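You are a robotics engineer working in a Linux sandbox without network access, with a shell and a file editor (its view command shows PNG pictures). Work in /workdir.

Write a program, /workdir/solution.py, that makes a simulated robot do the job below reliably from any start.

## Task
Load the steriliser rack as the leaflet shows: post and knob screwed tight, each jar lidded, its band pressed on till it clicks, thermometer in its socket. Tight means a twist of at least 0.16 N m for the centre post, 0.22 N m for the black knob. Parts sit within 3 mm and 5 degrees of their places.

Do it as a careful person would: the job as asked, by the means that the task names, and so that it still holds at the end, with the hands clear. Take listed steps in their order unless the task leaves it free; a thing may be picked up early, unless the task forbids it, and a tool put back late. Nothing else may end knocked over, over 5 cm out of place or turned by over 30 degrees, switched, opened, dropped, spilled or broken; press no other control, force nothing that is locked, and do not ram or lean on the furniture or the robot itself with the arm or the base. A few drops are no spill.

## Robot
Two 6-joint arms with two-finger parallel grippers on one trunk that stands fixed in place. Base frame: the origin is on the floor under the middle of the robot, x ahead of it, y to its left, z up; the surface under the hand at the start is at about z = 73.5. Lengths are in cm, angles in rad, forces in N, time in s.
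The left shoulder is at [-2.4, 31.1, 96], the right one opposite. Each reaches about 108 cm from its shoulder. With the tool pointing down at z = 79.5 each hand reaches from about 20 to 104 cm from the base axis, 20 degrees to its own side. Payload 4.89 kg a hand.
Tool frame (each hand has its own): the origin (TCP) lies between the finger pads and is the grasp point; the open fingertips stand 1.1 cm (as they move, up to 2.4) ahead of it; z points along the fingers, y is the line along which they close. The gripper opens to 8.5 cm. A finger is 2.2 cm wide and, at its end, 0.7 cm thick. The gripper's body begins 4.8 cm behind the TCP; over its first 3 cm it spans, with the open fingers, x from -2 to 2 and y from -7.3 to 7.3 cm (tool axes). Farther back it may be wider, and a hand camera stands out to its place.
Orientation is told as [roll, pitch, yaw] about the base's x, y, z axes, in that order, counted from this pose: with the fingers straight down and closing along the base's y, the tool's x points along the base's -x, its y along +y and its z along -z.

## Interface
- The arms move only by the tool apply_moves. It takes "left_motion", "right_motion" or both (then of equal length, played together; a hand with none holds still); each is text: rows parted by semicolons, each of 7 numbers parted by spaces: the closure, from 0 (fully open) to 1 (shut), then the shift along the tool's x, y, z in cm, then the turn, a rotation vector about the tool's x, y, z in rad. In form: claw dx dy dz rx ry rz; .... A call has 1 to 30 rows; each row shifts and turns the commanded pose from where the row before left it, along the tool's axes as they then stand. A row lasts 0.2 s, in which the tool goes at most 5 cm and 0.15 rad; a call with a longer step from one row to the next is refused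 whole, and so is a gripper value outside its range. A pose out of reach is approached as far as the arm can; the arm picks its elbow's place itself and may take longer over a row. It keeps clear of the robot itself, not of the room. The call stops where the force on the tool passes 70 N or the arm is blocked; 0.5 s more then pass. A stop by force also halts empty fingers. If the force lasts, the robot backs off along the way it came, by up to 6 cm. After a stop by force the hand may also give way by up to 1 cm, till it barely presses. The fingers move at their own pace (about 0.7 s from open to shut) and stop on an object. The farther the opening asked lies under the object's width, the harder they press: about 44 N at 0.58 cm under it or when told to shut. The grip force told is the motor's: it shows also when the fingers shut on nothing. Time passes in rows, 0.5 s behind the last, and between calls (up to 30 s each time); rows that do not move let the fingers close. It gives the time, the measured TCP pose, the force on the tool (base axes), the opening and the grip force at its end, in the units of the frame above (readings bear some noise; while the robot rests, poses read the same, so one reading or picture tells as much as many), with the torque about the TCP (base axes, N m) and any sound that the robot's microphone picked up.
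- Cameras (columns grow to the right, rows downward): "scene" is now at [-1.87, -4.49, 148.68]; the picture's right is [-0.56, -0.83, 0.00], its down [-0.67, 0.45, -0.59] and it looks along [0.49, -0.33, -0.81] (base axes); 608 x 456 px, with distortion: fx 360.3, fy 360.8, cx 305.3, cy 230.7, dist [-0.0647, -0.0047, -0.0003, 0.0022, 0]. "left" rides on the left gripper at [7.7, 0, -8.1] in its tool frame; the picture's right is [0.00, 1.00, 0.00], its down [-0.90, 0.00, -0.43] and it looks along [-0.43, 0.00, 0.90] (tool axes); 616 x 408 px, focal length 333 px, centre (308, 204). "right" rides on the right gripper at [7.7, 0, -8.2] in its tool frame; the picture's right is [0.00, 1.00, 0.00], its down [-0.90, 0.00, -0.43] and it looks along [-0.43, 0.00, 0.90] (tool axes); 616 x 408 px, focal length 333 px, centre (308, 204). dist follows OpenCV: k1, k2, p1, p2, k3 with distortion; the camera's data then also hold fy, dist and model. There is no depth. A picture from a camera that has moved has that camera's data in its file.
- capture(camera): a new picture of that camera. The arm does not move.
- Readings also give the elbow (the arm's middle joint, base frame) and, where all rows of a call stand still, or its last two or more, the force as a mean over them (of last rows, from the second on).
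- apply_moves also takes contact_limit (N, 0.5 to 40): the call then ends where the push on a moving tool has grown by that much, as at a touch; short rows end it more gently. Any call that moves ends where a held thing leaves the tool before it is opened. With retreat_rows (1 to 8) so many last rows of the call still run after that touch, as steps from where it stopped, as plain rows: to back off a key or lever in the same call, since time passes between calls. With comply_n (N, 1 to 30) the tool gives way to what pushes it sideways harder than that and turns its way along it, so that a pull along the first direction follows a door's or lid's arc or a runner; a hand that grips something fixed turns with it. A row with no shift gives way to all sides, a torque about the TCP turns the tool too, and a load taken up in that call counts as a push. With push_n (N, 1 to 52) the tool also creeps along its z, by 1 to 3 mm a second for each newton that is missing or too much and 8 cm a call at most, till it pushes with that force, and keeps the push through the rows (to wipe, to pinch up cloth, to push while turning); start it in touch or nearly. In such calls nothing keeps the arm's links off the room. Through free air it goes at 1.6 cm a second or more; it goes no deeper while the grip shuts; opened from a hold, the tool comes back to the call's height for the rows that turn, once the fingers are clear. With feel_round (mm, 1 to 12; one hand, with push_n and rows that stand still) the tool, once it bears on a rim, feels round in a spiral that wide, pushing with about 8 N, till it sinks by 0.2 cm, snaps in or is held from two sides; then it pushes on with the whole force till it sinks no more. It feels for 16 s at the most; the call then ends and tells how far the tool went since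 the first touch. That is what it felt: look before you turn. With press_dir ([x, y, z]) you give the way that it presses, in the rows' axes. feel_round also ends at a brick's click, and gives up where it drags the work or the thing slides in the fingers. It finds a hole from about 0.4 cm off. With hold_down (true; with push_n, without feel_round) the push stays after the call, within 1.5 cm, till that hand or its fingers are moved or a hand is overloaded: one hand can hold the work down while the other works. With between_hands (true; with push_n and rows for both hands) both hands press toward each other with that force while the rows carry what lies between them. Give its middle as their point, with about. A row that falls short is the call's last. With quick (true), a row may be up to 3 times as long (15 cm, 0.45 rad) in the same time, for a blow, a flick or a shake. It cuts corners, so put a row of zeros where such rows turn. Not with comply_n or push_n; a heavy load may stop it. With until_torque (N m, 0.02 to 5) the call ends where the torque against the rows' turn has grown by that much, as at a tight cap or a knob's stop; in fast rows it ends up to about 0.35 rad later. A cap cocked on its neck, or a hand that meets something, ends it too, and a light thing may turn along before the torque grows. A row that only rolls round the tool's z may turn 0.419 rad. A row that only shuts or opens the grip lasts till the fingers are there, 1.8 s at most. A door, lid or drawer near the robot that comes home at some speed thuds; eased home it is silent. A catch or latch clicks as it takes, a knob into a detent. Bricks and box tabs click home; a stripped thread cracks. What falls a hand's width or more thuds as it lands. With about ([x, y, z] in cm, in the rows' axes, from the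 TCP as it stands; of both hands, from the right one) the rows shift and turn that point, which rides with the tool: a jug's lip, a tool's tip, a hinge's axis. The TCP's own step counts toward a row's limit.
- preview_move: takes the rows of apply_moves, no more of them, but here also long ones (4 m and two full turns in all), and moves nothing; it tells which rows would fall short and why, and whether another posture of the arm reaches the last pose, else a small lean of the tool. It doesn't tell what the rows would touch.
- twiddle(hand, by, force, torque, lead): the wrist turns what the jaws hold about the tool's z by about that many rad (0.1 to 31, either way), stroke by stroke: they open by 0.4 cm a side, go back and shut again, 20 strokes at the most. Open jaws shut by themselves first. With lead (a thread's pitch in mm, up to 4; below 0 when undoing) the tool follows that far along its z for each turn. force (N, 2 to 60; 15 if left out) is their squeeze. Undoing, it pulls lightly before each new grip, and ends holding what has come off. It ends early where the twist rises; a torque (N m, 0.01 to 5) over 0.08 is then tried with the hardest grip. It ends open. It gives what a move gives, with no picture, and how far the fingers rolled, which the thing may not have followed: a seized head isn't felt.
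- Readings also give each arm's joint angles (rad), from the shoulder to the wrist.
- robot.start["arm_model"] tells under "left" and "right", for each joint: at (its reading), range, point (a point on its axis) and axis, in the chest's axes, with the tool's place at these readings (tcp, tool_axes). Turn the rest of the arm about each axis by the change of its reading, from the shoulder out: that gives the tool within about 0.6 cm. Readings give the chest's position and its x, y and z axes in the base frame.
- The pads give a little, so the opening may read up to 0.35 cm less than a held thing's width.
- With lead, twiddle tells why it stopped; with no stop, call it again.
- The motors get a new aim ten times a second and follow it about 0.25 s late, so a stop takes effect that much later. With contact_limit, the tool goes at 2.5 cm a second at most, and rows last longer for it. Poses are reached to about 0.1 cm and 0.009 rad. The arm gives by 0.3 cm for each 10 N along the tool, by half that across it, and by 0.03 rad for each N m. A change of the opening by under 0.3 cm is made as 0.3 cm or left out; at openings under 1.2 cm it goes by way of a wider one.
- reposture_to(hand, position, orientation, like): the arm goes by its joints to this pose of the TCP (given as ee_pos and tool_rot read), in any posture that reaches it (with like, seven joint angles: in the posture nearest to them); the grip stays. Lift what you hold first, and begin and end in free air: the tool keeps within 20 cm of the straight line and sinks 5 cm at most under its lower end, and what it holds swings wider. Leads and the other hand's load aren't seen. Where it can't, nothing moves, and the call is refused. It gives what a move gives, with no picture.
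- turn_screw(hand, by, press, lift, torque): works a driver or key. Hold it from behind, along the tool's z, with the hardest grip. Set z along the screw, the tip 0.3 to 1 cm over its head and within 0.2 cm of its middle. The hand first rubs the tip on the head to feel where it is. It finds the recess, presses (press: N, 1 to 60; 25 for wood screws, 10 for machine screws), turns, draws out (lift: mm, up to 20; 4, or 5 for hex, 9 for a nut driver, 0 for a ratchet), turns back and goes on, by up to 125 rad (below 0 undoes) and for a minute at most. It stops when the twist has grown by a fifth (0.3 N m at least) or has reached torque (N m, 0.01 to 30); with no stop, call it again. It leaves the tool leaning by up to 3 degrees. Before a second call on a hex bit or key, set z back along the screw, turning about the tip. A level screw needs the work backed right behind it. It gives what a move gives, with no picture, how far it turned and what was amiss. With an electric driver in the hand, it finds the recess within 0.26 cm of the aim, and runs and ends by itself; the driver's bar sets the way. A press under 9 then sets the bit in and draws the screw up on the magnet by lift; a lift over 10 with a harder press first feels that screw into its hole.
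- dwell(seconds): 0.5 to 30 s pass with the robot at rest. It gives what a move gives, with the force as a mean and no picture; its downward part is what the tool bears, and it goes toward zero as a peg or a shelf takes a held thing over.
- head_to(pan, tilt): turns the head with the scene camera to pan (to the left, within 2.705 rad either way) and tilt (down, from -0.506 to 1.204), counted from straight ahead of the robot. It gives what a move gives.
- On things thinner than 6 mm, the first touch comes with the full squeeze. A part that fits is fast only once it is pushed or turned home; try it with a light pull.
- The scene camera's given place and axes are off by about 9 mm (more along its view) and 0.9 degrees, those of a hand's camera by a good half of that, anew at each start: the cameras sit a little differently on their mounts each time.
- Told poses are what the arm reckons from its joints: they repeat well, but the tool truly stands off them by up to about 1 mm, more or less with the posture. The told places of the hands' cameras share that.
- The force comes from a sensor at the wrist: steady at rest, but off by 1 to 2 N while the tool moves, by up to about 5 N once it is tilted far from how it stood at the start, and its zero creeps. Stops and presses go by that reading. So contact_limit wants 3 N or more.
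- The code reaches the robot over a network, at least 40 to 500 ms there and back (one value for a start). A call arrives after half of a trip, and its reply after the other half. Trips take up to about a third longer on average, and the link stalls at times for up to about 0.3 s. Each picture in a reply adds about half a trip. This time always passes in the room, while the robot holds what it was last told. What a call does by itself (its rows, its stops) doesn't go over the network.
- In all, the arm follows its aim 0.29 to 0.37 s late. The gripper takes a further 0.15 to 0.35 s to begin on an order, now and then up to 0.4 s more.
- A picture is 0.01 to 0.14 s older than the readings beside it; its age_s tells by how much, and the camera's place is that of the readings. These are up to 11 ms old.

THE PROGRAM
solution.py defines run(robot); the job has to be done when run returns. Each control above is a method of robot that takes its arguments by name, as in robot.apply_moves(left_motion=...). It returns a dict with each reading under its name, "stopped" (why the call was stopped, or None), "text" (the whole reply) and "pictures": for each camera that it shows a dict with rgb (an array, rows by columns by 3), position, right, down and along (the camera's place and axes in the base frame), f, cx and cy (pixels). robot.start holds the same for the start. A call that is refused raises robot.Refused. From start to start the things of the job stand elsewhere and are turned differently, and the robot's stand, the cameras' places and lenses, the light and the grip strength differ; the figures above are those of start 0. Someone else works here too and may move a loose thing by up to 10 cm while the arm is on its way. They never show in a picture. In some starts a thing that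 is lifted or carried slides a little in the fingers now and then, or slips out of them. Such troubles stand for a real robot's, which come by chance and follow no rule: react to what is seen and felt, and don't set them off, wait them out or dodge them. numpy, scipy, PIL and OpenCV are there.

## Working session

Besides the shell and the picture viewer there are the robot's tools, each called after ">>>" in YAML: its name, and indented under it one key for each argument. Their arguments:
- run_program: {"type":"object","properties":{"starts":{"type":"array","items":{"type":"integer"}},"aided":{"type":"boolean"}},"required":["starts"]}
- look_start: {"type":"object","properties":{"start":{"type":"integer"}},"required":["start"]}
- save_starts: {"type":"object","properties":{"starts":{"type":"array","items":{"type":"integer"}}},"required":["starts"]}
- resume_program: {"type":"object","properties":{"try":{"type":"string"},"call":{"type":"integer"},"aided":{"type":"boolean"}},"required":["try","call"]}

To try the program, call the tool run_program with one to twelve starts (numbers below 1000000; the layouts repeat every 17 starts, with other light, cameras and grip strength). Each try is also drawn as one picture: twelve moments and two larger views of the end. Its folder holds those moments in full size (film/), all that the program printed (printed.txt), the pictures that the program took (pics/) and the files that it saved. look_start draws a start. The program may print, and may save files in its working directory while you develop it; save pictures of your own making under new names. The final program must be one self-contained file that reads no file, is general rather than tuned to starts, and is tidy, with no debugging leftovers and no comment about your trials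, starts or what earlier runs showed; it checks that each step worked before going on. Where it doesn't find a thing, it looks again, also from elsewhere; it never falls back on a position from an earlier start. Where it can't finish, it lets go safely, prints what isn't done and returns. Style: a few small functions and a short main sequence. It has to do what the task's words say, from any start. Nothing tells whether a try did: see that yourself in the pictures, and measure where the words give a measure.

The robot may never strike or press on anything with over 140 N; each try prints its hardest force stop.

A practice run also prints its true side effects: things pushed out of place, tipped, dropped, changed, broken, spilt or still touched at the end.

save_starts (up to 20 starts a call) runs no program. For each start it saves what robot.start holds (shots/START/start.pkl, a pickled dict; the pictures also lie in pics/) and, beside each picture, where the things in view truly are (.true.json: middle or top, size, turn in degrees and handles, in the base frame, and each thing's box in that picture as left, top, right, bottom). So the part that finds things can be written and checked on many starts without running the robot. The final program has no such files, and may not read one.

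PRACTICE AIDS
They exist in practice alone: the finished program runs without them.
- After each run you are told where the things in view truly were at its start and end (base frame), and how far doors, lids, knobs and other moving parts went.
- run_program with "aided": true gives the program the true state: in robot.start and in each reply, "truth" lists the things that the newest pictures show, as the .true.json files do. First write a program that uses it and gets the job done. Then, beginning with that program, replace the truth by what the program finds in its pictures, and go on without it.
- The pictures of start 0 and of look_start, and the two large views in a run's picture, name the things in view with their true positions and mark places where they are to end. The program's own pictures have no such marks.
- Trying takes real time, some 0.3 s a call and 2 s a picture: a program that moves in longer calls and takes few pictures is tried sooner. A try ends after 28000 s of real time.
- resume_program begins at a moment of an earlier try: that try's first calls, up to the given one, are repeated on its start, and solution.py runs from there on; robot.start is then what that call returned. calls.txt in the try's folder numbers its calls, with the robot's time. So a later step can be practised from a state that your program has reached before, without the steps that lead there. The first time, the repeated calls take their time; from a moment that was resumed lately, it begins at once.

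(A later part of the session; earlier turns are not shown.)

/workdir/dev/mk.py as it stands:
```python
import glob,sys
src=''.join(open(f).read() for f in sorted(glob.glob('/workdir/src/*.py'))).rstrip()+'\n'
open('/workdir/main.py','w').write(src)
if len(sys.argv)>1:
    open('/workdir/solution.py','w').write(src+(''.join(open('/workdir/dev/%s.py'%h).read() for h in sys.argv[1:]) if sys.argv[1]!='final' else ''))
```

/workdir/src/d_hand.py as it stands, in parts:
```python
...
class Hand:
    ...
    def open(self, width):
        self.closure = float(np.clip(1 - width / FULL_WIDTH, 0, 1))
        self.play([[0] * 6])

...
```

```bash
cd /workdir && sed -n 1,400p runs/028_start114/log.txt | grep -n -E "==|MISHAP|stopped|choose" | cut -c1-200 | head -70; echo; grep -n -A60 "== knob" runs/028_start114/log.txt | cut -c1-230
```

```text
20:== post screw
25:   choose ('post', 'cost 0.01 gap 2.04', '[61.22 -66.83 82.49]', 'yaw -0.65', 'sin pitch 0.00', 6.3, 0.9)
39:59 feel<lower<set_in<fetch {'contact_limit': 5} [55.64 -40.07 82.99] [0.01 0.00 -0.24] F [0 -0 -2] w 2.57 39 t112/118 stopped in row 13 (right hand): the force on the tool changed by as much as
48:68 twiddle<<genexpr><screw<persist<persist {'by': 28, 'lead': 1.25, 'torque': 0.22, 'force': 25} [55.63 -40.04 82.72] [0.00 0.01 -0.05] F [-0 0 -1] w 3.83 0 t238/237 fingers rolled: 6.301 strokes: 
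54:75 feel<touch<screw<persist {'contact_limit': 5} [55.72 -40.09 89.48] [0.00 0.00 -0.26] F [0 1 -0] w 0.0 38 t249/246 stopped in row 9 (right hand): the force on the tool changed by as much as 
56:== jar put
57:   choose ('jar', 'cost 0.06 gap 5.76', '[39.35 9.05 79.11]', 'yaw 0.79', 'sin pitch 0.00', 4.8, 1.15)
74:95 feel<lower<set_in<fetch {'contact_limit': 5} [62.27 -39.89 80.30] [-0.00 0.01 -0.63] F [0 0 -3] w 5.68 43 t291/285 stopped in row 20 (right hand): the force on the tool changed by as much as
79:== jar put
80:   choose ('jar', 'cost 0.07 gap 2.19', '[60.69 -23.73 79.11]', 'yaw 0.13', 'sin pitch 0.00', 4.8, 1.15)
97:118 feel<lower<set_in<fetch {'contact_limit': 5} [57.60 -33.60 80.26] [-0.00 0.00 -1.41] F [0 0 -2] w 5.78 49 t334/327 stopped in row 21 (right hand): the force on the tool changed by as much as
102:== jar put
103:   choose ('jar', 'cost 0.06 gap 2.80', '[40.33 -4.89 79.11]', 'yaw 0.79', 'sin pitch 0.00', 4.8, 1.15)
118:139 feel<lower<set_in<fetch {'contact_limit': 5} [50.32 -36.27 80.34] [0.00 0.01 0.03] F [0 -0 -2] w 5.71 49 t376/367 stopped in row 20 (right hand): the force on the tool changed by as much as
123:== jar put
124:   choose ('jar', 'cost 0.16 gap 2.59', '[46.14 -23.90 79.11]', 'yaw -0.13', 'sin pitch 0.00', 4.8, 1.15)
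129:!! MISHAP it is not where it was
142:   choose ('jar', 'cost 0.15 gap 3.60', '[53.28 -20.91 79.11]', 'yaw 0.13', 'sin pitch 0.00', 4.8, 1.15)
158:188 feel<lower<set_in<fetch {'contact_limit': 5} [50.50 -44.07 80.35] [-0.00 0.01 -1.67] F [-1 0 -2] w 5.81 49 t486/491 stopped in row 20 (right hand): the force on the tool changed by as much as
163:== jar put
164:   choose ('jar', 'cost 0.85 gap 20.28', '[41.00 -14.90 79.07]', 'yaw 0.39', 'sin pitch 0.30', 4.8, 1.15)
176:206 feel<lower<set_in<fetch {'contact_limit': 5} [57.96 -46.38 80.28] [-0.01 0.30 -1.29] F [-0 0 -2] w 5.81 50 t526/530 stopped in row 20 (right hand): the force on the tool changed by as much as
181:== lid uncover
182:== lid put
183:   choose ('lid', 'cost 0.20 gap 8.05', '[24.59 -80.08 77.50]', 'yaw -1.44', 'sin pitch 0.00', 2.3, 0.72)
202:231 feel<lower<set_in<fetch {'contact_limit': 5} [62.32 -39.91 85.48] [-0.01 0.00 -0.25] F [0 1 0] w 1.82 33 t572/576 stopped in row 12 (right hand): the force on the tool changed by as much as
207:== lid put
208:   choose ('lid', 'cost 0.22 gap 7.13', '[55.70 -85.15 77.50]', 'yaw -0.92', 'sin pitch 0.00', 2.3, 0.72)
223:252 feel<lower<set_in<fetch {'contact_limit': 5} [57.62 -33.61 85.53] [-0.01 0.00 0.55] F [1 0 0] w 1.75 50 t610/616 stopped in row 12 (right hand): the force on the tool changed by as much as
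228:== lid put
229:   choose ('lid', 'cost 0.20 gap 6.83', '[38.09 -29.14 77.50]', 'yaw -0.00', 'sin pitch 0.00', 2.3, 0.72)
246:275 feel<lower<set_in<fetch {'contact_limit': 5} [50.22 -36.14 85.52] [-0.00 -0.00 -0.11] F [0 0 1] w 1.75 50 t648/653 stopped in row 12 (right hand): the force on the tool changed by as much as
251:== lid put
252:   choose ('lid', 'cost 0.21 gap 6.77', '[48.13 -76.93 77.50]', 'yaw -0.92', 'sin pitch 0.00', 2.3, 0.72)
266:295 feel<lower<set_in<fetch {'contact_limit': 5} [50.50 -44.09 85.48] [0.01 -0.01 -0.11] F [0 1 0] w 1.75 37 t685/689 stopped in row 12 (right hand): the force on the tool changed by as much as
271:== lid put
272:   choose ('lid', 'cost 0.75 gap 4.45', '[36.07 -42.15 77.43]', 'yaw -0.52', 'sin pitch 0.30', 2.3, 0.72)
279:307 feel<trim<grasp<take {'contact_limit': 8} [36.09 -42.14 77.58] [0.00 0.30 -0.53] F [-1 -0 0] w 3.04 0 t705/709 stopped in row 1 (right hand): the force on the tool changed by as much as 
287:316 feel<lower<set_in<fetch {'contact_limit': 5} [58.25 -46.36 85.66] [0.00 0.30 -0.36] F [-1 -0 1] w 1.82 50 t722/732 stopped in row 12 (right hand): the force on the tool changed by as much as
292:== band put
293:   choose ('band', 'cost 0.33 gap 3.40', '[42.69 -60.62 75.74]', 'yaw -0.79', 'sin pitch 0.00', 0.9, 0.65)
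306:335 feel<lower<set_in<fetch {'contact_limit': 5} [62.38 -39.92 84.00] [0.00 0.00 0.02] F [0 1 0] w 5.68 49 t759/773 stopped in row 14 (right hand): the force on the tool changed by as much as
311:== band press
315:344 feel<touch<press<persist {'contact_limit': 5} [62.32 -39.90 85.63] [-0.00 0.00 -0.27] F [0 0 1] w 3.83 0 t773/789 stopped in row 8 (right hand): the force on the tool changed by as much as 
317:346 move<withdraw<press<persist  [62.33 -39.82 91.33] [-0.00 0.00 -0.27] F [0 0 -1] w 3.8 0 t777/797 stopped in row 2 (right hand): the held thing left the tool; the commanded 
319:== band put
320:   choose ('band', 'cost 0.37 gap 17.34', '[29.68 -61.77 75.74]', 'yaw -1.18', 'sin pitch 0.00', 0.9, 0.65)
333:362 feel<lower<set_in<fetch {'contact_limit': 5} [57.63 -33.64 83.99] [0.00 0.01 1.33] F [0 0 1] w 5.78 49 t812/836 stopped in row 14 (right hand): the force on the tool changed by as much as
338:== band press
342:371 feel<touch<press<persist {'contact_limit': 5} [57.58 -33.69 85.65] [0.00 0.00 0.65] F [0 0 1] w 3.76 0 t828/852 stopped in row 8 (right hand): the force on the tool changed by as much as 
346:== band put
347:   choose ('band', 'cost 0.35 gap 31.90', '[36.51 -88.40 75.74]', 'yaw -1.18', 'sin pitch 0.00', 0.9, 0.65)
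363:392 feel<lower<set_in<fetch {'contact_limit': 5} [50.26 -36.14 84.02] [0.00 -0.00 -0.63] F [-1 -0 -0] w 5.71 49 t871/900 stopped in row 14 (right hand): the force on the tool changed by as much as
368:== band press
372:401 feel<touch<press<persist {'contact_limit': 5} [50.29 -36.12 85.66] [0.00 0.00 -0.14] F [0 0 0] w 3.8 0 t885/916 stopped in row 8 (right hand): the force on the tool changed by as much as 
374:403 move<withdraw<press<persist  [50.26 -36.11 91.44] [-0.00 -0.00 -0.14] F [0 0 -1] w 3.8 0 t890/926 stopped in row 2 (right hand): the held thing left the tool; the commanded 
376:== band put
377:   choose ('band', 'cost 0.35 gap 6.39', '[63.18 13.09 75.74]', 'yaw 0.65', 'sin pitch 0.00', 0.9, 0.65)
397:426 feel<lower<set_in<fetch {'contact_limit': 5} [50.52 -44.10 83.99] [0.00 -0.00 0.68] F [0 0 0] w 5.51 39 t932/972 stopped in row 14 (right hand): the force on the tool changed by as much as

468:== knob screw
469-497 move<overview<inspect<fetch  [65.29 -69.25 104.83] [-0.00 0.44 0.01] F [-2 -2 -1] w 3.93 0 t1058/1137
470-500 move<overview<inspect<fetch  [65.24 -41.38 104.65] [-0.01 0.44 -0.00] F [-1 -2 -0] w 3.93 0 t1062/1141
471-503 move<overview<inspect<fetch  [75.16 -55.28 104.86] [0.00 0.44 0.00] F [-2 -2 -0] w 3.93 0 t1065/1143
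472-   fit knob measure<<genexpr><relocate<inspect<fetch v504 [65.88 -55.30 73.44] lean 0.6 moved [-0.02 0.01 -0.06] score 0.68
473-   fit knob <genexpr><measure<<genexpr><relocate<ins v504 [65.88 -55.32 73.50] lean 0.0 moved [0.00 -0.01 0.00] score 0.67
474-   choose ('knob', 'cost 3.87 gap -0.13', '[65.88 -55.32 76.23]', 'yaw -1.37', 'sin pitch 0.00', 1.2, 0.8)
475-   choose ('knob', 'cost 2.32 gap 0.04', '[65.76 -54.73 76.64]', 'yaw 1.78', 'sin pitch 0.30', 1.2, 0.3)
476-507 open<take<move_free<fetch  [75.23 -55.23 104.78] [0.00 0.44 0.00] F [-1 -2 -1] w 4.65 0 t1069/1148
477-508 move<take<move_free<fetch  [65.77 -54.71 92.01] [0.00 0.30 1.77] F [0 0 -1] w 4.59 0 t1074/1151
478-509 feel<take<move_free<fetch {'contact_limit': 8} [65.76 -54.76 83.70] [0.00 0.30 1.77] F [1 -0 -1] w 4.59 0 t1078/1154
479-   fit knob measure<<genexpr><relocate<take<move_fre v510 [65.87 -55.35 73.50] lean 2.4 moved [-0.01 -0.03 0.00] score 0.67 err [0.08 0.10 0.05] tilt 0
480-   fit knob <genexpr><measure<<genexpr><relocate<tak v510 [65.88 -55.31 73.50] lean 0.0 moved [0.00 -0.01 0.00] score 0.67 err [0.08 0.09 0.05] tilt 0
481-511 feel<trim<grasp<take {'contact_limit': 8} [65.75 -54.75 83.70] [0.00 0.30 1.78] F [1 -0 -1] w 4.59 0 t1080/1156
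482-512 feel<grasp<take<move_free {'contact_limit': 8} [65.75 -54.76 76.57] [0.00 0.30 1.78] F [0 -0 -1] w 4.59 0 t1084/1159
483-513 feel<trim<grasp<take {'contact_limit': 8} [65.80 -54.70 76.66] [-0.01 0.30 1.78] F [0 -1 -1] w 4.59 0 t1085/1160
484-514 open<grasp<take<move_free  [65.79 -54.72 76.66] [-0.01 0.30 1.78] F [0 -0 -1] w 3.37 44 t1087/1161
485-515 take<move_free<fetch<screw  [65.75 -54.69 80.62] [-0.01 0.30 1.78] F [0 -1 -2] w 3.37 44 t1089/1164
486-518 move<bring<lay_free<move_free  [37.85 -64.32 92.70] [-0.01 0.29 -0.92] F [-0 -1 -1] w 3.37 43 t1095/1172
487-519 feel<lay_free<move_free<fetch {'contact_limit': 5} [37.87 -64.46 78.27] [-0.01 0.29 -0.92] F [-0 -0 -0] w 3.37 44 t1102/1180
488-520 feel<lay_free<move_free<fetch {'contact_limit': 4} [37.88 -64.49 76.68] [-0.01 0.30 -0.91] F [-0 -0 -0] w 3.37 44 t1105/1183 stopped in row 10 (right hand): the force on the tool changed by as much as
489-521 open<release<lay_free<move_free  [37.88 -64.49 76.68] [-0.01 0.30 -0.91] F [-0 -1 -1] w 4.69 0 t1107/1184
490-522 move<withdraw<lay_free<move_free  [37.87 -64.51 83.62] [0.00 0.31 -0.91] F [-1 -1 -1] w 4.69 0 t1108/1185
491-524 move<overview<inspect<fetch  [43.23 -77.91 104.73] [0.00 0.44 -0.00] F [-1 -1 -1] w 4.69 0 t1112/1187
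492-527 move<overview<inspect<fetch  [43.23 -50.09 104.68] [-0.00 0.44 -0.00] F [-1 -2 -1] w 4.69 0 t1115/1190
493-530 move<overview<inspect<fetch  [55.68 -63.90 104.80] [-0.00 0.44 -0.00] F [-1 -2 -1] w 4.69 0 t1118/1193
494-   fit knob measure<<genexpr><relocate<inspect<fetch v531 [37.41 -63.92 73.34] lean 3.6 moved [-0.09 0.07 -0.16] score 0.68
495-   fit knob <genexpr><measure<<genexpr><relocate<ins v531 [37.51 -63.92 73.50] lean 0.0 moved [0.03 0.00 0.00] score 0.68
496-   choose ('knob', 'cost 0.05 gap 13.75', '[37.51 -63.92 76.23]', 'yaw -1.00', 'sin pitch 0.00', 1.2, 0.8)
497-533 open<take<fetch<screw  [55.77 -63.95 104.70] [-0.00 0.44 -0.00] F [-1 -2 -2] w 4.69 0 t1121/1195
498-534 move<take<fetch<screw  [37.54 -63.92 91.98] [0.01 0.00 -1.00] F [0 -0 -1] w 4.69 0 t1125/1197
499-535 feel<take<fetch<screw {'contact_limit': 8} [37.45 -63.94 83.31] [-0.00 -0.01 -1.00] F [0 -0 -1] w 4.69 0 t1129/1200
500-   fit knob measure<<genexpr><relocate<take<fetch v536 [37.43 -63.92 73.48] lean 4.0 moved [-0.09 0.00 -0.02] score 0.70 err [0.11 0.06 0.02] tilt 0
501-   fit knob <genexpr><measure<<genexpr><relocate<tak v536 [37.51 -63.92 73.50] lean 0.0 moved [0.00 0.01 0.00] score 0.69 err [0.11 0.08 0.05] tilt 0
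502-537 feel<trim<grasp<take {'contact_limit': 8} [37.50 -63.98 83.29] [-0.01 0.00 -1.03] F [-1 -0 -1] w 4.69 0 t1131/1202
503-538 feel<trim<grasp<take {'contact_limit': 8} [37.57 -63.90 83.32] [0.00 0.01 -1.03] F [-0 0 -1] w 4.69 0 t1132/1203
504-539 feel<trim<grasp<take {'contact_limit': 8} [37.48 -63.96 83.32] [0.00 -0.01 -1.03] F [0 -0 -1] w 4.69 0 t1133/1203
505-540 feel<grasp<take<fetch {'contact_limit': 8} [37.49 -63.90 76.30] [0.00 0.01 -1.04] F [0 -0 -1] w 4.69 0 t1137/1206
506-541 feel<trim<grasp<take {'contact_limit': 8} [37.53 -63.92 76.18] [-0.00 -0.00 -1.03] F [0 0 -1] w 4.69 0 t1138/1207
507-542 open<grasp<take<fetch  [37.47 -63.92 76.19] [0.00 -0.01 -1.03] F [0 -0 -1] w 3.37 39 t1140/1208
508-543 take<fetch<screw<persist  [37.53 -63.91 80.20] [0.00 -0.00 -1.03] F [0 0 -2] w 3.37 38 t1142/1210
509-545 move<bring<set_in<fetch  [55.64 -40.01 92.11] [0.00 -0.00 -0.24] F [0 -0 -1] w 3.37 38 t1145/1214
510-   fit rack find_rack<set_in<fetch<screw<persist v546 [55.66 -39.99 73.50] lean 0.0 moved [0.01 0.00 0.00] score 0.32 err [0.06 0.11 0.05] tilt 0
511-547 feel<lower<set_in<fetch {'contact_limit': 8} [55.67 -39.99 91.32] [-0.01 -0.01 -0.24] F [-0 0 -1] w 3.37 38 t1147/1216
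512-548 feel<trim<lower<set_in {'contact_limit': 8} [55.66 -40.01 91.27] [0.00 -0.01 -0.23] F [-1 0 -1] w 3.37 38 t1148/1218
513-549 feel<lower<set_in<fetch {'contact_limit': 5} [55.61 -40.04 89.28] [0.00 0.00 -0.24] F [-1 -0 -0] w 3.37 38 t1152/1223 stopped in row 13 (right hand): the force on the tool changed by as much as
514-550 holds<set_in<fetch<screw  [55.61 -40.04 89.28] [0.00 0.00 -0.24] F [-1 -0 -1] w 3.37 38 t1153/1228
515-551 open<release<set_in<fetch  [55.61 -40.04 89.29] [0.00 0.00 -0.24] F [-0 0 -0] w 4.65 0 t1155/1231
516-552 feel<trim<grasp<screw {'contact_limit': 8} [55.66 -39.96 89.30] [-0.00 0.00 -0.24] F [0 0 -1] w 4.65 0 t1156/1232
517-553 feel<grasp<screw<persist {'contact_limit': 8} [55.66 -39.96 89.21] [-0.00 0.00 -0.23] F [-0 0 -0] w 4.65 0 t1157/1233
518-554 open<grasp<screw<persist  [55.63 -40.02 89.27] [-0.00 0.00 -0.23] F [-2 -3 -0] w 3.37 38 t1160/1238
519-555 twiddle<<genexpr><screw<persist<persist {'by': 28, 'lead': 1.25, 'torque': 0.29, 'force': 25} [55.67 -40.06 89.15] [-0.00 -0.01 -2.85] F [-0 0 -1] w 4.79 0 t1229/1390 fingers rolled: 18.326 strokes: 7
520-556 twiddle<<genexpr><screw<persist<persist {'by': 28, 'lead': 1.25, 'torque': 0.29, 'force': 25} [55.69 -40.02 89.00] [0.01 0.00 -2.84] F [0 0 -1] w 4.85 0 t1296/1521 fingers rolled: 15.708 strokes: 6
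521-557 twiddle<<genexpr><screw<persist<persist {'by': 28, 'lead': 1.25, 'torque': 0.29, 'force': 25} [55.65 -40.01 89.09] [-0.02 0.00 0.01] F [-0 1 -2] w 4.79 0 t1335/1595 fingers rolled: 3.962 strokes: 4 stopped: the twist at th
522-558 open<release<screw<persist  [55.65 -40.01 89.09] [-0.02 0.00 0.01] F [-1 0 -2] w 6.11 0 t1336/1596
523-560 move<touch<screw<persist  [55.65 -39.96 92.02] [-0.00 0.00 -0.26] F [-1 0 -2] w 6.11 0 t1338/1598
524-561 open<touch<screw<persist  [55.65 -39.96 92.01] [-0.00 0.00 -0.26] F [-1 0 -2] w 0.0 40 t1340/1599
525-562 feel<touch<screw<persist {'contact_limit': 5} [55.66 -39.96 91.53] [0.01 -0.00 -0.26] F [-0 0 -2] w 0.0 40 t1342/1600
526-563 feel<touch<screw<persist {'contact_limit': 5} [55.64 -40.00 90.56] [-0.00 0.00 -0.26] F [0 1 -1] w 0.0 40 t1344/1603 stopped in row 7 (right hand): the force on the tool changed by as much as 
527-564 move<withdraw<screw<persist  [55.60 -39.99 97.55] [-0.00 0.00 -0.26] F [-0 0 -2] w 0.0 40 t1345/1605
528-== thermometer insert_thermometer
```

```bash
cd /workdir && cat > solution.py <<'EOF'
def run(robot):
    print('\n'.join(l[:400] for l in robot.start['text'].split('\n') if not l.startswith(('left_', 'chest', 'head'))))
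    reply = robot.apply_moves(right_motion='%.3f 0 0 0 0 0 0' % (1 - robot.start['right_width'] / 8.53))
    print([l for l in reply['text'].split('\n') if 'stop' in l])
EOF
```

```text
(no output)
```

>>> resume_program:
  try: "runs/027_start114"
  call: 447

```text
start 114: the program ran to its end; ended at 948 s after 1 calls; force stops 1, the hardest at 70 N; side effects: jar rack band1 is still touched; picture: runs/029_start114/film.png
truly, at the start (base frame, cm): steriliser rack middle [55.7, -40.2, 76.3], turned -89.0 degrees; jar of cherries middle [46.1, -24.0, 77.2], turned -78.0 degrees; jar of cherries middle [40.7, -15.0, 77.2], turned -157.0 degrees; jar of cherries middle [40.4, -5.0, 77.2], turned -120.0 degrees; jar of cherries middle [39.4, 8.9, 77.2], turned -147.0 degrees; jar of cherries middle [60.7, -23.9, 77.2], turned -111.0 degrees; glass lid middle [38.1, -29.2, 75.0], turned 100.0 degrees; glass lid middle [35.6, -41.9, 75.0], turned 163.0 degrees; glass lid middle [48.0, -77.0, 75.0], turned 71.0 degrees; glass lid middle [55.6, -85.2, 75.0], turned 72.0 degrees; glass lid middle [24.5, -80.0, 75.0], turned 115.0 degrees; blue hold-down star middle [58.4, -4.2, 74.8], turned -62.0 degrees; dial thermometer middle [65.4, -70.9, 75.3], turned -91.0 degrees; centre post middle [61.2, -66.9, 80.9], turned -75.0 degrees; brass band middle [42.6, -60.6, 74.3], turned -73.0 degrees; brass band middle [53.5, -57.8, 74.3], turned 12.0 degrees
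truly, at the end (base frame, cm): steriliser rack middle [55.7, -40.2, 76.3], turned -89.0 degrees; jar of cherries middle [50.5, -44.1, 78.4], turned 14.0 degrees; jar of cherries middle [57.8, -46.4, 78.4], turned 105.0 degrees; jar of cherries middle [50.3, -36.3, 78.4], turned -165.0 degrees; jar of cherries middle [62.3, -40.1, 78.4], turned 131.0 degrees; jar of cherries middle [57.7, -33.8, 78.4], turned 158.0 degrees; glass lid middle [50.4, -36.3, 83.0], turned 94.0 degrees; glass lid middle [57.8, -46.3, 83.0], turned 169.0 degrees; glass lid middle [50.4, -44.1, 83.0], turned 116.0 degrees; glass lid middle [57.7, -33.8, 83.0], turned 148.0 degrees; glass lid middle [62.4, -40.2, 83.0], turned -169.0 degrees; blue hold-down star middle [58.4, -4.2, 74.8], turned -62.0 degrees; dial thermometer middle [65.4, -70.9, 75.3], turned -91.0 degrees; centre post middle [55.7, -40.2, 80.9], turned -50.0 degrees; brass band middle [62.3, -40.1, 82.4], turned -27.0 degrees; brass band middle [57.8, -46.4, 82.4], turned -9.0 degrees
clock: 946.8
right_ee_pos: [57.94, -46.22, 85.48]
right_tool_rot: [0.0, -0.003, -0.387]
right_ft_force: [-6.2, 1.4, 37.1]
right_mean force: [-6.06, 0.93, 35.34]
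right_torque: [-0.05, 0.17, -0.03]
right_width: 3.7
right_grasp_force: 7.1
right_joint angles: [-0.342, 0.288, 0.0, 2.047, 2.339, 1.571, 0.047]
right_elbow: [17.59, -45.39, 136.7]
right joints allow a turn about the tool's z of: [2.967, -2.967]
heard: snap
stops so far: 1, the hardest at 70 N
['stops so far: 1, the hardest at 70 N']
```

>>> resume_program:
  try: "runs/027_start114"
  call: 415

```text
start 114: the program ran to its end; ended at 890 s after 1 calls; force stops 1, the hardest at 70 N; side effects: jar rack band4 is still touched; picture: runs/030_start114/film.png
truly, at the start (base frame, cm): steriliser rack middle [55.7, -40.2, 76.3], turned -89.0 degrees; jar of cherries middle [46.1, -24.0, 77.2], turned -78.0 degrees; jar of cherries middle [40.7, -15.0, 77.2], turned -157.0 degrees; jar of cherries middle [40.4, -5.0, 77.2], turned -120.0 degrees; jar of cherries middle [39.4, 8.9, 77.2], turned -147.0 degrees; jar of cherries middle [60.7, -23.9, 77.2], turned -111.0 degrees; glass lid middle [38.1, -29.2, 75.0], turned 100.0 degrees; glass lid middle [35.6, -41.9, 75.0], turned 163.0 degrees; glass lid middle [48.0, -77.0, 75.0], turned 71.0 degrees; glass lid middle [55.6, -85.2, 75.0], turned 72.0 degrees; glass lid middle [24.5, -80.0, 75.0], turned 115.0 degrees; blue hold-down star middle [58.4, -4.2, 74.8], turned -62.0 degrees; dial thermometer middle [65.4, -70.9, 75.3], turned -91.0 degrees; centre post middle [61.2, -66.9, 80.9], turned -75.0 degrees; brass band middle [42.6, -60.6, 74.3], turned -73.0 degrees; brass band middle [53.5, -57.8, 74.3], turned 12.0 degrees
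truly, at the end (base frame, cm): steriliser rack middle [55.7, -40.2, 76.3], turned -89.0 degrees; jar of cherries middle [50.5, -44.1, 78.4], turned 14.0 degrees; jar of cherries middle [57.7, -46.3, 78.4], turned 105.0 degrees; jar of cherries middle [50.3, -36.3, 78.4], turned -165.0 degrees; jar of cherries middle [62.3, -40.1, 78.4], turned 131.0 degrees; jar of cherries middle [57.7, -33.8, 78.4], turned 158.0 degrees; glass lid middle [50.4, -36.3, 83.0], turned 94.0 degrees; glass lid middle [57.7, -46.3, 83.0], turned 170.0 degrees; glass lid middle [50.4, -44.1, 83.0], turned 116.0 degrees; glass lid middle [57.7, -33.8, 83.0], turned 148.0 degrees; glass lid middle [62.4, -40.2, 83.0], turned -169.0 degrees; blue hold-down star middle [58.4, -4.2, 74.8], turned -62.0 degrees; dial thermometer middle [65.4, -70.9, 75.3], turned -91.0 degrees; centre post middle [55.7, -40.2, 80.9], turned -50.0 degrees; brass band middle [62.3, -40.1, 82.4], turned -27.0 degrees; brass band middle [53.5, -57.8, 74.3], turned 12.0 degrees
clock: 888.6
right_ee_pos: [50.53, -44.06, 85.49]
right_tool_rot: [-0.002, -0.002, 0.131]
right_ft_force: [-9.2, 0.1, 38.8]
right_mean force: [-8.12, 0.63, 36.07]
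right_torque: [0.01, 0.34, 0.01]
right_width: 3.63
right_grasp_force: 7.0
right_joint angles: [-0.353, 0.133, 0.0, 2.251, 2.388, 1.571, -0.482]
right_elbow: [11.49, -43.29, 138.1]
right joints allow a turn about the tool's z of: [3.491, -2.443]
heard: snap
stops so far: 1, the hardest at 70 N
['stops so far: 1, the hardest at 70 N']
```

>>> resume_program:
  try: "runs/027_start114"
  call: 311

```text
start 114: the program ran to its end; ended at 695 s after 1 calls; force stops 1, the hardest at 70 N; side effects: none; picture: runs/031_start114/film.png
truly, at the start (base frame, cm): steriliser rack middle [55.7, -40.2, 76.3], turned -89.0 degrees; jar of cherries middle [46.1, -24.0, 77.2], turned -78.0 degrees; jar of cherries middle [40.7, -15.0, 77.2], turned -157.0 degrees; jar of cherries middle [40.4, -5.0, 77.2], turned -120.0 degrees; jar of cherries middle [39.4, 8.9, 77.2], turned -147.0 degrees; jar of cherries middle [60.7, -23.9, 77.2], turned -111.0 degrees; glass lid middle [38.1, -29.2, 75.0], turned 100.0 degrees; glass lid middle [35.6, -41.9, 75.0], turned 163.0 degrees; glass lid middle [48.0, -77.0, 75.0], turned 71.0 degrees; glass lid middle [55.6, -85.2, 75.0], turned 72.0 degrees; glass lid middle [24.5, -80.0, 75.0], turned 115.0 degrees; blue hold-down star middle [58.4, -4.2, 74.8], turned -62.0 degrees; dial thermometer middle [65.4, -70.9, 75.3], turned -91.0 degrees; centre post middle [61.2, -66.9, 80.9], turned -75.0 degrees; brass band middle [42.6, -60.6, 74.3], turned -73.0 degrees; brass band middle [53.5, -57.8, 74.3], turned 12.0 degrees
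truly, at the end (base frame, cm): steriliser rack middle [55.6, -40.2, 76.3], turned -89.0 degrees; jar of cherries middle [50.3, -44.0, 78.4], turned 13.0 degrees; jar of cherries middle [57.7, -46.3, 78.4], turned 105.0 degrees; jar of cherries middle [50.3, -36.3, 78.4], turned -165.0 degrees; jar of cherries middle [62.2, -40.1, 78.4], turned 131.0 degrees; jar of cherries middle [57.6, -33.8, 78.4], turned 159.0 degrees; glass lid middle [50.3, -36.2, 83.0], turned 93.0 degrees; glass lid middle [57.7, -46.3, 83.0], turned 170.0 degrees; glass lid middle [50.4, -44.1, 83.0], turned 117.0 degrees; glass lid middle [57.7, -33.7, 83.0], turned 148.0 degrees; glass lid middle [62.3, -40.1, 83.0], turned -169.0 degrees; blue hold-down star middle [58.4, -4.2, 74.8], turned -62.0 degrees; dial thermometer middle [65.4, -70.9, 75.3], turned -91.0 degrees; centre post middle [55.6, -40.2, 80.9], turned -50.0 degrees; brass band middle [62.2, -40.1, 82.5], turned -27.0 degrees; brass band middle [53.5, -57.8, 74.3], turned 12.0 degrees
taken
['stops so far: 1, the hardest at 70 N']
```

>>> resume_program:
  try: "runs/027_start114"
  call: 75

```text
start 114: the program ran to its end; ended at 249 s after 1 calls; force stops 0; side effects: none; picture: runs/032_start114/film.png
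truly, at the start (base frame, cm): steriliser rack middle [55.7, -40.2, 76.3], turned -89.0 degrees; jar of cherries middle [46.1, -24.0, 77.2], turned -78.0 degrees; jar of cherries middle [40.7, -15.0, 77.2], turned -157.0 degrees; jar of cherries middle [40.4, -5.0, 77.2], turned -120.0 degrees; jar of cherries middle [39.4, 8.9, 77.2], turned -147.0 degrees; jar of cherries middle [60.7, -23.9, 77.2], turned -111.0 degrees; glass lid middle [38.1, -29.2, 75.0], turned 100.0 degrees; glass lid middle [35.6, -41.9, 75.0], turned 163.0 degrees; glass lid middle [48.0, -77.0, 75.0], turned 71.0 degrees; glass lid middle [55.6, -85.2, 75.0], turned 72.0 degrees; glass lid middle [24.5, -80.0, 75.0], turned 115.0 degrees; blue hold-down star middle [58.4, -4.2, 74.8], turned -62.0 degrees; dial thermometer middle [65.4, -70.9, 75.3], turned -91.0 degrees; centre post middle [61.2, -66.9, 80.9], turned -75.0 degrees; brass band middle [42.6, -60.6, 74.3], turned -73.0 degrees; brass band middle [53.5, -57.8, 74.3], turned 12.0 degrees
truly, at the end (base frame, cm): steriliser rack middle [55.6, -40.2, 76.3], turned -89.0 degrees; jar of cherries middle [46.1, -24.0, 77.2], turned -78.0 degrees; jar of cherries middle [40.7, -15.0, 77.2], turned -157.0 degrees; jar of cherries middle [40.4, -5.0, 77.2], turned -120.0 degrees; jar of cherries middle [39.4, 8.9, 77.2], turned -147.0 degrees; jar of cherries middle [60.7, -23.9, 77.2], turned -111.0 degrees; glass lid middle [38.1, -29.2, 75.0], turned 100.0 degrees; glass lid middle [35.6, -41.9, 75.0], turned 163.0 degrees; glass lid middle [24.5, -80.0, 75.0], turned 115.0 degrees; blue hold-down star middle [58.4, -4.2, 74.8], turned -62.0 degrees; centre post middle [55.6, -40.2, 80.9], turned -50.0 degrees; brass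 band middle [53.5, -57.8, 74.3], turned 12.0 degrees; brass band middle [36.4, -88.4, 74.3], turned -78.0 degrees; brass band middle [63.2, 13.0, 74.3], turned 141.0 degrees; black knob middle [65.8, -55.4, 74.6], turned -150.0 degrees; leaflet middle [81.1, -17.0, 86.8], turned -90.0 degrees
clock: 247.7
right_ee_pos: [55.77, -40.13, 82.67]
right_tool_rot: [0.014, -0.003, -0.08]
right_ft_force: [-0.2, 0.3, -0.3]
right_mean force: [0.06, 0.33, -0.59]
right_torque: [-0.05, -0.03, -0.02]
right_width: 3.83
right_grasp_force: 0.1
right_joint angles: [-0.243, 0.295, 0.0, 2.138, 2.435, 1.557, -0.162]
right_elbow: [18.19, -44.29, 136.7]
fingers rolled: 6.301
strokes: 5
stopped: the twist at the wrist rose to the torque asked for
[]
```

```bash
cd /workdir && cat solution.py && cp solution.py tmp/probe.py && sed -n 279,282p runs/028_start114/log.txt | cut -c1-260
```

```text
def run(robot):
    print('\n'.join(l[:400] for l in robot.start['text'].split('\n') if not l.startswith(('left_', 'chest', 'head'))))
    reply = robot.apply_moves(right_motion='%.3f 0 0 0 0 0 0' % (1 - robot.start['right_width'] / 8.53))
    print([l for l in reply['text'].split('\n') if 'stop' in l])
307 feel<trim<grasp<take {'contact_limit': 8} [36.09 -42.14 77.58] [0.00 0.30 -0.53] F [-1 -0 0] w 3.04 0 t705/709 stopped in row 1 (right hand): the force on the tool changed by as much as 
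308 feel<trim<grasp<take {'contact_limit': 8} [36.05 -42.15 77.57] [-0.00 0.30 -0.52] F [0 -2 6] w 3.04 1 t706/710
309 feel<trim<grasp<take {'contact_limit': 8} [36.06 -42.15 77.57] [-0.00 0.30 -0.52] F [-0 -1 9] w 3.07 0 t707/712
310 open<grasp<take<fetch  [36.06 -42.08 77.63] [0.00 0.30 -0.52] F [-1 -1 14] w 1.82 49 t710/715
```

>>> resume_program:
  try: "runs/027_start114"
  call: 275

```text
start 114: the program ran to its end; ended at 635 s after 1 calls; force stops 1, the hardest at 70 N; side effects: none; picture: runs/033_start114/film.png
truly, at the start (base frame, cm): steriliser rack middle [55.7, -40.2, 76.3], turned -89.0 degrees; jar of cherries middle [46.1, -24.0, 77.2], turned -78.0 degrees; jar of cherries middle [40.7, -15.0, 77.2], turned -157.0 degrees; jar of cherries middle [40.4, -5.0, 77.2], turned -120.0 degrees; jar of cherries middle [39.4, 8.9, 77.2], turned -147.0 degrees; jar of cherries middle [60.7, -23.9, 77.2], turned -111.0 degrees; glass lid middle [38.1, -29.2, 75.0], turned 100.0 degrees; glass lid middle [35.6, -41.9, 75.0], turned 163.0 degrees; glass lid middle [48.0, -77.0, 75.0], turned 71.0 degrees; glass lid middle [55.6, -85.2, 75.0], turned 72.0 degrees; glass lid middle [24.5, -80.0, 75.0], turned 115.0 degrees; blue hold-down star middle [58.4, -4.2, 74.8], turned -62.0 degrees; dial thermometer middle [65.4, -70.9, 75.3], turned -91.0 degrees; centre post middle [61.2, -66.9, 80.9], turned -75.0 degrees; brass band middle [42.6, -60.6, 74.3], turned -73.0 degrees; brass band middle [53.5, -57.8, 74.3], turned 12.0 degrees
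truly, at the end (base frame, cm): steriliser rack middle [55.6, -40.2, 76.3], turned -89.0 degrees; jar of cherries middle [50.3, -44.0, 78.4], turned 13.0 degrees; jar of cherries middle [57.8, -46.3, 78.4], turned 106.0 degrees; jar of cherries middle [50.3, -36.3, 78.4], turned -165.0 degrees; jar of cherries middle [62.2, -40.1, 78.4], turned 131.0 degrees; jar of cherries middle [57.6, -33.8, 78.4], turned 159.0 degrees; glass lid middle [50.3, -36.2, 83.0], turned 93.0 degrees; glass lid middle [35.5, -41.9, 75.0], turned 162.0 degrees; glass lid middle [50.4, -44.1, 83.0], turned 117.0 degrees; glass lid middle [57.7, -33.7, 83.0], turned 148.0 degrees; glass lid middle [62.2, -40.1, 83.0], turned -169.0 degrees; blue hold-down star middle [58.4, -4.2, 74.8], turned -62.0 degrees; centre post middle [55.6, -40.2, 80.9], turned -50.0 degrees; brass band middle [36.4, -88.4, 74.3], turned -78.0 degrees; brass band middle [63.2, 13.0, 74.3], turned 141.0 degrees; black knob middle [65.8, -55.4, 74.6], turned -150.0 degrees
clock: 632.6
right_ee_pos: [36.08, -42.1, 77.63]
right_tool_rot: [-0.002, 0.295, -0.525]
right_ft_force: [-2.1, -0.5, 7.0]
right_mean force: [-1.82, -0.36, 7.32]
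right_torque: [0.13, -0.13, -0.04]
right_width: 1.82
right_grasp_force: 49.5
right_joint angles: [-0.476, 0.131, 0.0, 2.513, 2.349, 1.559, 0.045]
right_elbow: [11.19, -43.89, 138.1]
right joints allow a turn about the tool's z of: [2.967, -2.967]
stops so far: 1, the hardest at 70 N
['stops so far: 1, the hardest at 70 N']
```

>>> resume_program:
  try: "runs/027_start114"
  call: 274

```text
start 114: the program ran to its end; ended at 631 s after 1 calls; force stops 1, the hardest at 70 N; side effects: jar rack lid1 is still touched; picture: runs/034_start114/film.png
truly, at the start (base frame, cm): steriliser rack middle [55.7, -40.2, 76.3], turned -89.0 degrees; jar of cherries middle [46.1, -24.0, 77.2], turned -78.0 degrees; jar of cherries middle [40.7, -15.0, 77.2], turned -157.0 degrees; jar of cherries middle [40.4, -5.0, 77.2], turned -120.0 degrees; jar of cherries middle [39.4, 8.9, 77.2], turned -147.0 degrees; jar of cherries middle [60.7, -23.9, 77.2], turned -111.0 degrees; glass lid middle [38.1, -29.2, 75.0], turned 100.0 degrees; glass lid middle [35.6, -41.9, 75.0], turned 163.0 degrees; glass lid middle [48.0, -77.0, 75.0], turned 71.0 degrees; glass lid middle [55.6, -85.2, 75.0], turned 72.0 degrees; glass lid middle [24.5, -80.0, 75.0], turned 115.0 degrees; blue hold-down star middle [58.4, -4.2, 74.8], turned -62.0 degrees; dial thermometer middle [65.4, -70.9, 75.3], turned -91.0 degrees; centre post middle [61.2, -66.9, 80.9], turned -75.0 degrees; brass band middle [42.6, -60.6, 74.3], turned -73.0 degrees; brass band middle [53.5, -57.8, 74.3], turned 12.0 degrees
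truly, at the end (base frame, cm): steriliser rack middle [55.6, -40.2, 76.3], turned -89.0 degrees; jar of cherries middle [50.3, -44.0, 78.4], turned 13.0 degrees; jar of cherries middle [57.8, -46.3, 78.4], turned 106.0 degrees; jar of cherries middle [50.3, -36.3, 78.4], turned -165.0 degrees; jar of cherries middle [62.2, -40.1, 78.4], turned 131.0 degrees; jar of cherries middle [57.6, -33.8, 78.4], turned 159.0 degrees; glass lid middle [50.3, -36.2, 83.0], turned 93.0 degrees; glass lid middle [35.5, -41.9, 75.0], turned 163.0 degrees; glass lid middle [50.4, -44.1, 83.0], turned 117.0 degrees; glass lid middle [57.7, -33.7, 83.0], turned 148.0 degrees; glass lid middle [62.2, -40.1, 83.0], turned -169.0 degrees; blue hold-down star middle [58.4, -4.2, 74.8], turned -62.0 degrees; centre post middle [55.6, -40.2, 80.9], turned -50.0 degrees; brass band middle [36.4, -88.4, 74.3], turned -78.0 degrees; brass band middle [63.2, 13.0, 74.3], turned 141.0 degrees; black knob middle [65.8, -55.4, 74.6], turned -150.0 degrees
clock: 629.6
right_ee_pos: [36.05, -42.1, 77.56]
right_tool_rot: [0.0, 0.297, -0.525]
right_ft_force: [-2.3, 0.2, 6.9]
right_torque: [0.07, -0.1, -0.05]
right_width: 3.04
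right_grasp_force: 0.2
right_joint angles: [-0.478, 0.134, 0.0, 2.513, 2.349, 1.557, 0.045]
right_elbow: [11.4, -43.99, 138.11]
right joints allow a turn about the tool's z of: [2.967, -2.967]
stops so far: 1, the hardest at 70 N
['stops so far: 1, the hardest at 70 N']
```

>>> resume_program:
  try: "runs/027_start114"
  call: 270

```text
start 114: the program ran to its end; ended at 623 s after 1 calls; force stops 0; side effects: none; picture: runs/035_start114/film.png
truly, at the start (base frame, cm): steriliser rack middle [55.7, -40.2, 76.3], turned -89.0 degrees; jar of cherries middle [46.1, -24.0, 77.2], turned -78.0 degrees; jar of cherries middle [40.7, -15.0, 77.2], turned -157.0 degrees; jar of cherries middle [40.4, -5.0, 77.2], turned -120.0 degrees; jar of cherries middle [39.4, 8.9, 77.2], turned -147.0 degrees; jar of cherries middle [60.7, -23.9, 77.2], turned -111.0 degrees; glass lid middle [38.1, -29.2, 75.0], turned 100.0 degrees; glass lid middle [35.6, -41.9, 75.0], turned 163.0 degrees; glass lid middle [48.0, -77.0, 75.0], turned 71.0 degrees; glass lid middle [55.6, -85.2, 75.0], turned 72.0 degrees; glass lid middle [24.5, -80.0, 75.0], turned 115.0 degrees; blue hold-down star middle [58.4, -4.2, 74.8], turned -62.0 degrees; dial thermometer middle [65.4, -70.9, 75.3], turned -91.0 degrees; centre post middle [61.2, -66.9, 80.9], turned -75.0 degrees; brass band middle [42.6, -60.6, 74.3], turned -73.0 degrees; brass band middle [53.5, -57.8, 74.3], turned 12.0 degrees
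truly, at the end (base frame, cm): steriliser rack middle [55.6, -40.2, 76.3], turned -89.0 degrees; jar of cherries middle [50.3, -44.0, 78.4], turned 13.0 degrees; jar of cherries middle [57.8, -46.3, 78.4], turned 106.0 degrees; jar of cherries middle [50.3, -36.3, 78.4], turned -165.0 degrees; jar of cherries middle [62.2, -40.1, 78.4], turned 131.0 degrees; jar of cherries middle [57.6, -33.8, 78.4], turned 159.0 degrees; glass lid middle [50.3, -36.2, 83.0], turned 93.0 degrees; glass lid middle [35.6, -41.9, 75.0], turned 163.0 degrees; glass lid middle [50.4, -44.1, 83.0], turned 117.0 degrees; glass lid middle [57.7, -33.7, 83.0], turned 148.0 degrees; glass lid middle [62.2, -40.1, 83.0], turned -169.0 degrees; blue hold-down star middle [58.4, -4.2, 74.8], turned -62.0 degrees; centre post middle [55.6, -40.2, 80.9], turned -50.0 degrees; brass band middle [42.6, -60.6, 74.3], turned -73.0 degrees; brass band middle [29.6, -61.8, 74.3], turned 23.0 degrees; brass band middle [63.2, 13.0, 74.3], turned 141.0 degrees
clock: 621.8
right_ee_pos: [36.06, -42.1, 84.5]
right_tool_rot: [-0.002, 0.297, -0.525]
right_ft_force: [-0.6, -0.2, 0.2]
right_torque: [-0.01, -0.1, -0.02]
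right_width: 3.04
right_grasp_force: 0.0
right_joint angles: [-0.476, -0.079, 0.0, 2.438, 2.061, 1.557, 0.047]
right_elbow: [3.4, -39.79, 138.41]
right joints allow a turn about the tool's z of: [2.967, -2.967]
[]
```

```bash
cd /workdir && python dev/mk.py final && python - <<'EOF'
import re,glob
rows=[]
for f in sorted(glob.glob('runs/0*/log.txt')):
    if int(f.split('/')[1][:3])<17: continue
    ch=None; cur=None
    for l in open(f):
        if l.startswith('   choose') and 'None' not in l:
            m=re.search(r"\('(\w+)'.*sin pitch (-?[\d.]+)', ([\d.]+), ([\d.]+)",l); ch=(m[1],abs(float(m[2])),m[3],m[4]); cur=[]
        elif ch and ('<grasp<take' in l):
            m=re.search(r"F \[(.*?)\]",l); F=[float(x) for x in m[1].split()]
            cur.append((F[2],'stopped' in l))
            if l.split()[1].startswith('open'):
                rows.append((f,ch,max(c[0] for c in cur),any(c[1] for c in cur))); cur=[]
from collections import defaultdict
D=defaultdict(list)
for f,ch,F,s in rows: D[ch].append((F,s))
for k in sorted(D):
    v=D[k]; print(k,len(v),'touch stops',sum(s for _,s in v),'Fz>3:',sum(F>3 for F,_ in v),'maxF',max(F for F,_ in v))
EOF
```

```text
('band', 0.0, '0.9', '0.65') 54 touch stops 1 Fz>3: 1 maxF 4.0
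('band', 0.3, '0.9', '0.65') 3 touch stops 0 Fz>3: 0 maxF 1.0
('jar', 0.0, '4.8', '1.15') 45 touch stops 0 Fz>3: 2 maxF 4.0
('jar', 0.3, '4.8', '1.15') 13 touch stops 0 Fz>3: 0 maxF 2.0
('knob', 0.0, '1.2', '0.3') 2 touch stops 0 Fz>3: 0 maxF 1.0
('knob', 0.0, '1.2', '0.8') 10 touch stops 0 Fz>3: 0 maxF 1.0
('knob', 0.3, '1.2', '0.3') 1 touch stops 0 Fz>3: 0 maxF -1.0
('lid', 0.0, '2.3', '0.72') 56 touch stops 0 Fz>3: 0 maxF 2.0
('lid', 0.3, '2.3', '0.72') 2 touch stops 2 Fz>3: 2 maxF 14.0
('post', 0.0, '6.3', '0.9') 11 touch stops 0 Fz>3: 0 maxF 1.0
('star', 0.0, '1.7', '0.95') 13 touch stops 0 Fz>3: 0 maxF 1.0
('thermometer', 0.0, '12.68', '0.7') 3 touch stops 0 Fz>3: 0 maxF 0.0
('thermometer', 0.3, '9.3', '0.6') 3 touch stops 0 Fz>3: 0 maxF 1.0
('thermometer', 0.67, '12.68', '0.9') 10 touch stops 0 Fz>3: 0 maxF 2.0
```

```bash
cd /workdir && tail -220 runs/027_start112/calls.txt | awk '{printf "%s:%s:%s ", $1,$2,substr($4,1,1)} END{print ""}' | fold -w 220; ls runs/027_start112/pics/*.png | tail -75 | xargs -n1 basename | tr '\n' ' '
```

```text
678:1557.2:c 679:1557.8:p 680:1558.1:p 681:1561.2:a 682:1561.5:c 683:1562.1:p 684:1565.2:a 685:1565.6:c 686:1566.2:p 687:1566.6:p 688:1570.4:a 689:1570.8:c 690:1587.1:p 691:1589.5:a 692:1589.8:c 693:1590.4:p 694:1593.1:a
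 695:1593.5:c 696:1594.3:p 697:1594.7:p 698:1598.8:a 699:1599.2:c 700:1599.8:p 701:1602.3:a 702:1602.7:c 703:1603.3:p 704:1605.7:a 705:1606.1:c 706:1606.9:p 707:1607.3:p 708:1609.9:a 709:1613.5:a 710:1617.4:a 711:1617.8:
c 712:1621.9:a 713:1623.1:a 714:1624.3:a 715:1625.5:a 716:1627.1:a 717:1629.1:a 718:1629.5:p 719:1629.9:p 720:1630.3:p 721:1630.7:p 722:1631.1:p 723:1631.5:p 724:1631.8:p 725:1635.2:a 726:1636.8:a 727:1643.5:a 728:1646.5
:a 729:1648.0:a 730:1649.4:a 731:1649.8:p 732:1654.7:a 733:1655.1:c 734:1655.7:p 735:1658.2:a 736:1658.6:c 737:1659.2:p 738:1659.5:p 739:1661.7:a 740:1662.1:c 741:1664.2:a 742:1665.4:a 743:1665.7:p 744:1668.2:a 745:1668.
5:c 746:1669.1:p 747:1672.1:a 748:1672.5:c 749:1673.0:p 750:1676.0:a 751:1676.4:c 752:1677.0:p 753:1677.4:p 754:1679.6:a 755:1680.0:c 756:1680.6:p 757:1680.9:p 758:1684.0:a 759:1684.4:c 760:1685.0:p 761:1685.4:p 762:1685
.8:p 763:1686.2:p 764:1690.0:a 765:1690.4:c 766:1707.2:p 767:1711.2:a 768:1711.6:c 769:1712.2:p 770:1714.0:a 771:1714.4:c 772:1715.2:p 773:1715.6:p 774:1720.6:a 775:1721.0:c 776:1721.7:p 777:1724.9:a 778:1725.3:c 779:172
5.9:p 780:1726.3:p 781:1726.7:p 782:1728.6:a 783:1729.0:c 784:1729.8:p 785:1731.6:a 786:1734.6:a 787:1738.9:a 788:1739.3:c 789:1743.7:a 790:1745.3:a 791:1747.1:a 792:1747.5:p 793:1747.9:p 794:1748.3:p 795:1753.5:a 796:17
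60.3:a 797:1763.5:a 798:1765.1:a 799:1766.5:a 800:1766.9:p 801:1773.5:a 802:1773.9:c 803:1774.5:p 804:1776.9:a 805:1777.3:c 806:1777.9:p 807:1778.3:p 808:1780.5:a 809:1780.9:c 810:1781.8:p 811:1783.0:a 812:1785.4:a 813:1
789.9:a 814:1790.3:c 815:1794.9:a 816:1796.1:a 817:1798.3:a 818:1800.3:a 819:1800.7:p 820:1803.1:a 821:1804.7:a 822:1806.2:a 823:1807.8:a 824:1809.0:a 825:1809.4:p 826:1812.1:a 827:1812.5:c 828:1813.0:p 829:1816.9:a 830:
1817.3:c 831:1817.9:p 832:1821.1:a 833:1821.4:c 834:1822.0:p 835:1822.4:p 836:1824.5:a 837:1824.9:c 838:1825.5:p 839:1829.3:a 840:1829.7:c 841:1830.3:p 842:1830.7:p 843:1831.2:p 844:1835.0:a 845:1835.3:c 846:1852.1:p 847
:1855.8:a 848:1856.1:c 849:1856.7:p 850:1858.5:a 851:1858.9:c 852:1859.8:p 853:1860.2:p 854:1860.5:p 855:1860.9:p 856:1865.8:a 857:1866.2:c 858:1866.7:p 859:1869.3:a 860:1869.8:c 861:1870.3:p 862:1870.7:p 863:1871.1:p 86
4:1873.2:a 865:1873.6:c 866:1874.5:p 867:1876.5:a 868:1882.9:a 869:1887.4:a 870:1887.8:c 871:1889.4:a 872:1890.6:a 873:1891.8:a 874:1895.6:a 875:1896.8:a 876:1898.0:a 877:1899.2:a 878:1901.0:a 879:1903.0:a 880:1903.4:p 8
81:1910.5:a 882:1911.7:a 883:1912.1:c 884:1916.8:a 885:1918.1:a 886:1919.3:a 887:1920.5:a 888:1927.3:a 889:1928.9:a 890:1930.7:a 891:1932.5:a 892:1933.9:a 893:1935.5:a 894:1937.1:a 895:1938.5:a 896:1938.8:c 897:1940.4:a 
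560_right.png 586_right.png 589_right.png 595_right.png 598_right.png 605_right.png 610_right.png 613_right.png 616_right.png 620_right.png 624_right.png 630_right.png 633_right.png 636_right.png 640_right.png 643_right.png 647_right.png 654_right.png 668_right.png 671_right.png 674_right.png 678_right.png 681_right.png 686_right.png 690_right.png 693_right.png 697_right.png 700_right.png 704_right.png 710_right.png 722_right.png 725_right.png 728_right.png 732_right.png 735_right.png 739_right.png 743_right.png 746_right.png 750_right.png 753_right.png 756_right.png 762_right.png 784_right.png 787_right.png 791_right.png 796_right.png 800_right.png 803_right.png 807_right.png 811_right.png 817_right.png 820_right.png 823_right.png 827_right.png 830_right.png 835_right.png 840_right.png 855_right.png 858_right.png 862_right.png 867_right.png 880_right.png 883_right.png 886_right.png 890_right.png 893_right.png 898_right.png 902_right.png 905_right.png 911_right.png 914_right.png 919_right.png 924_right.png 937_right.png 950_right.png 
```

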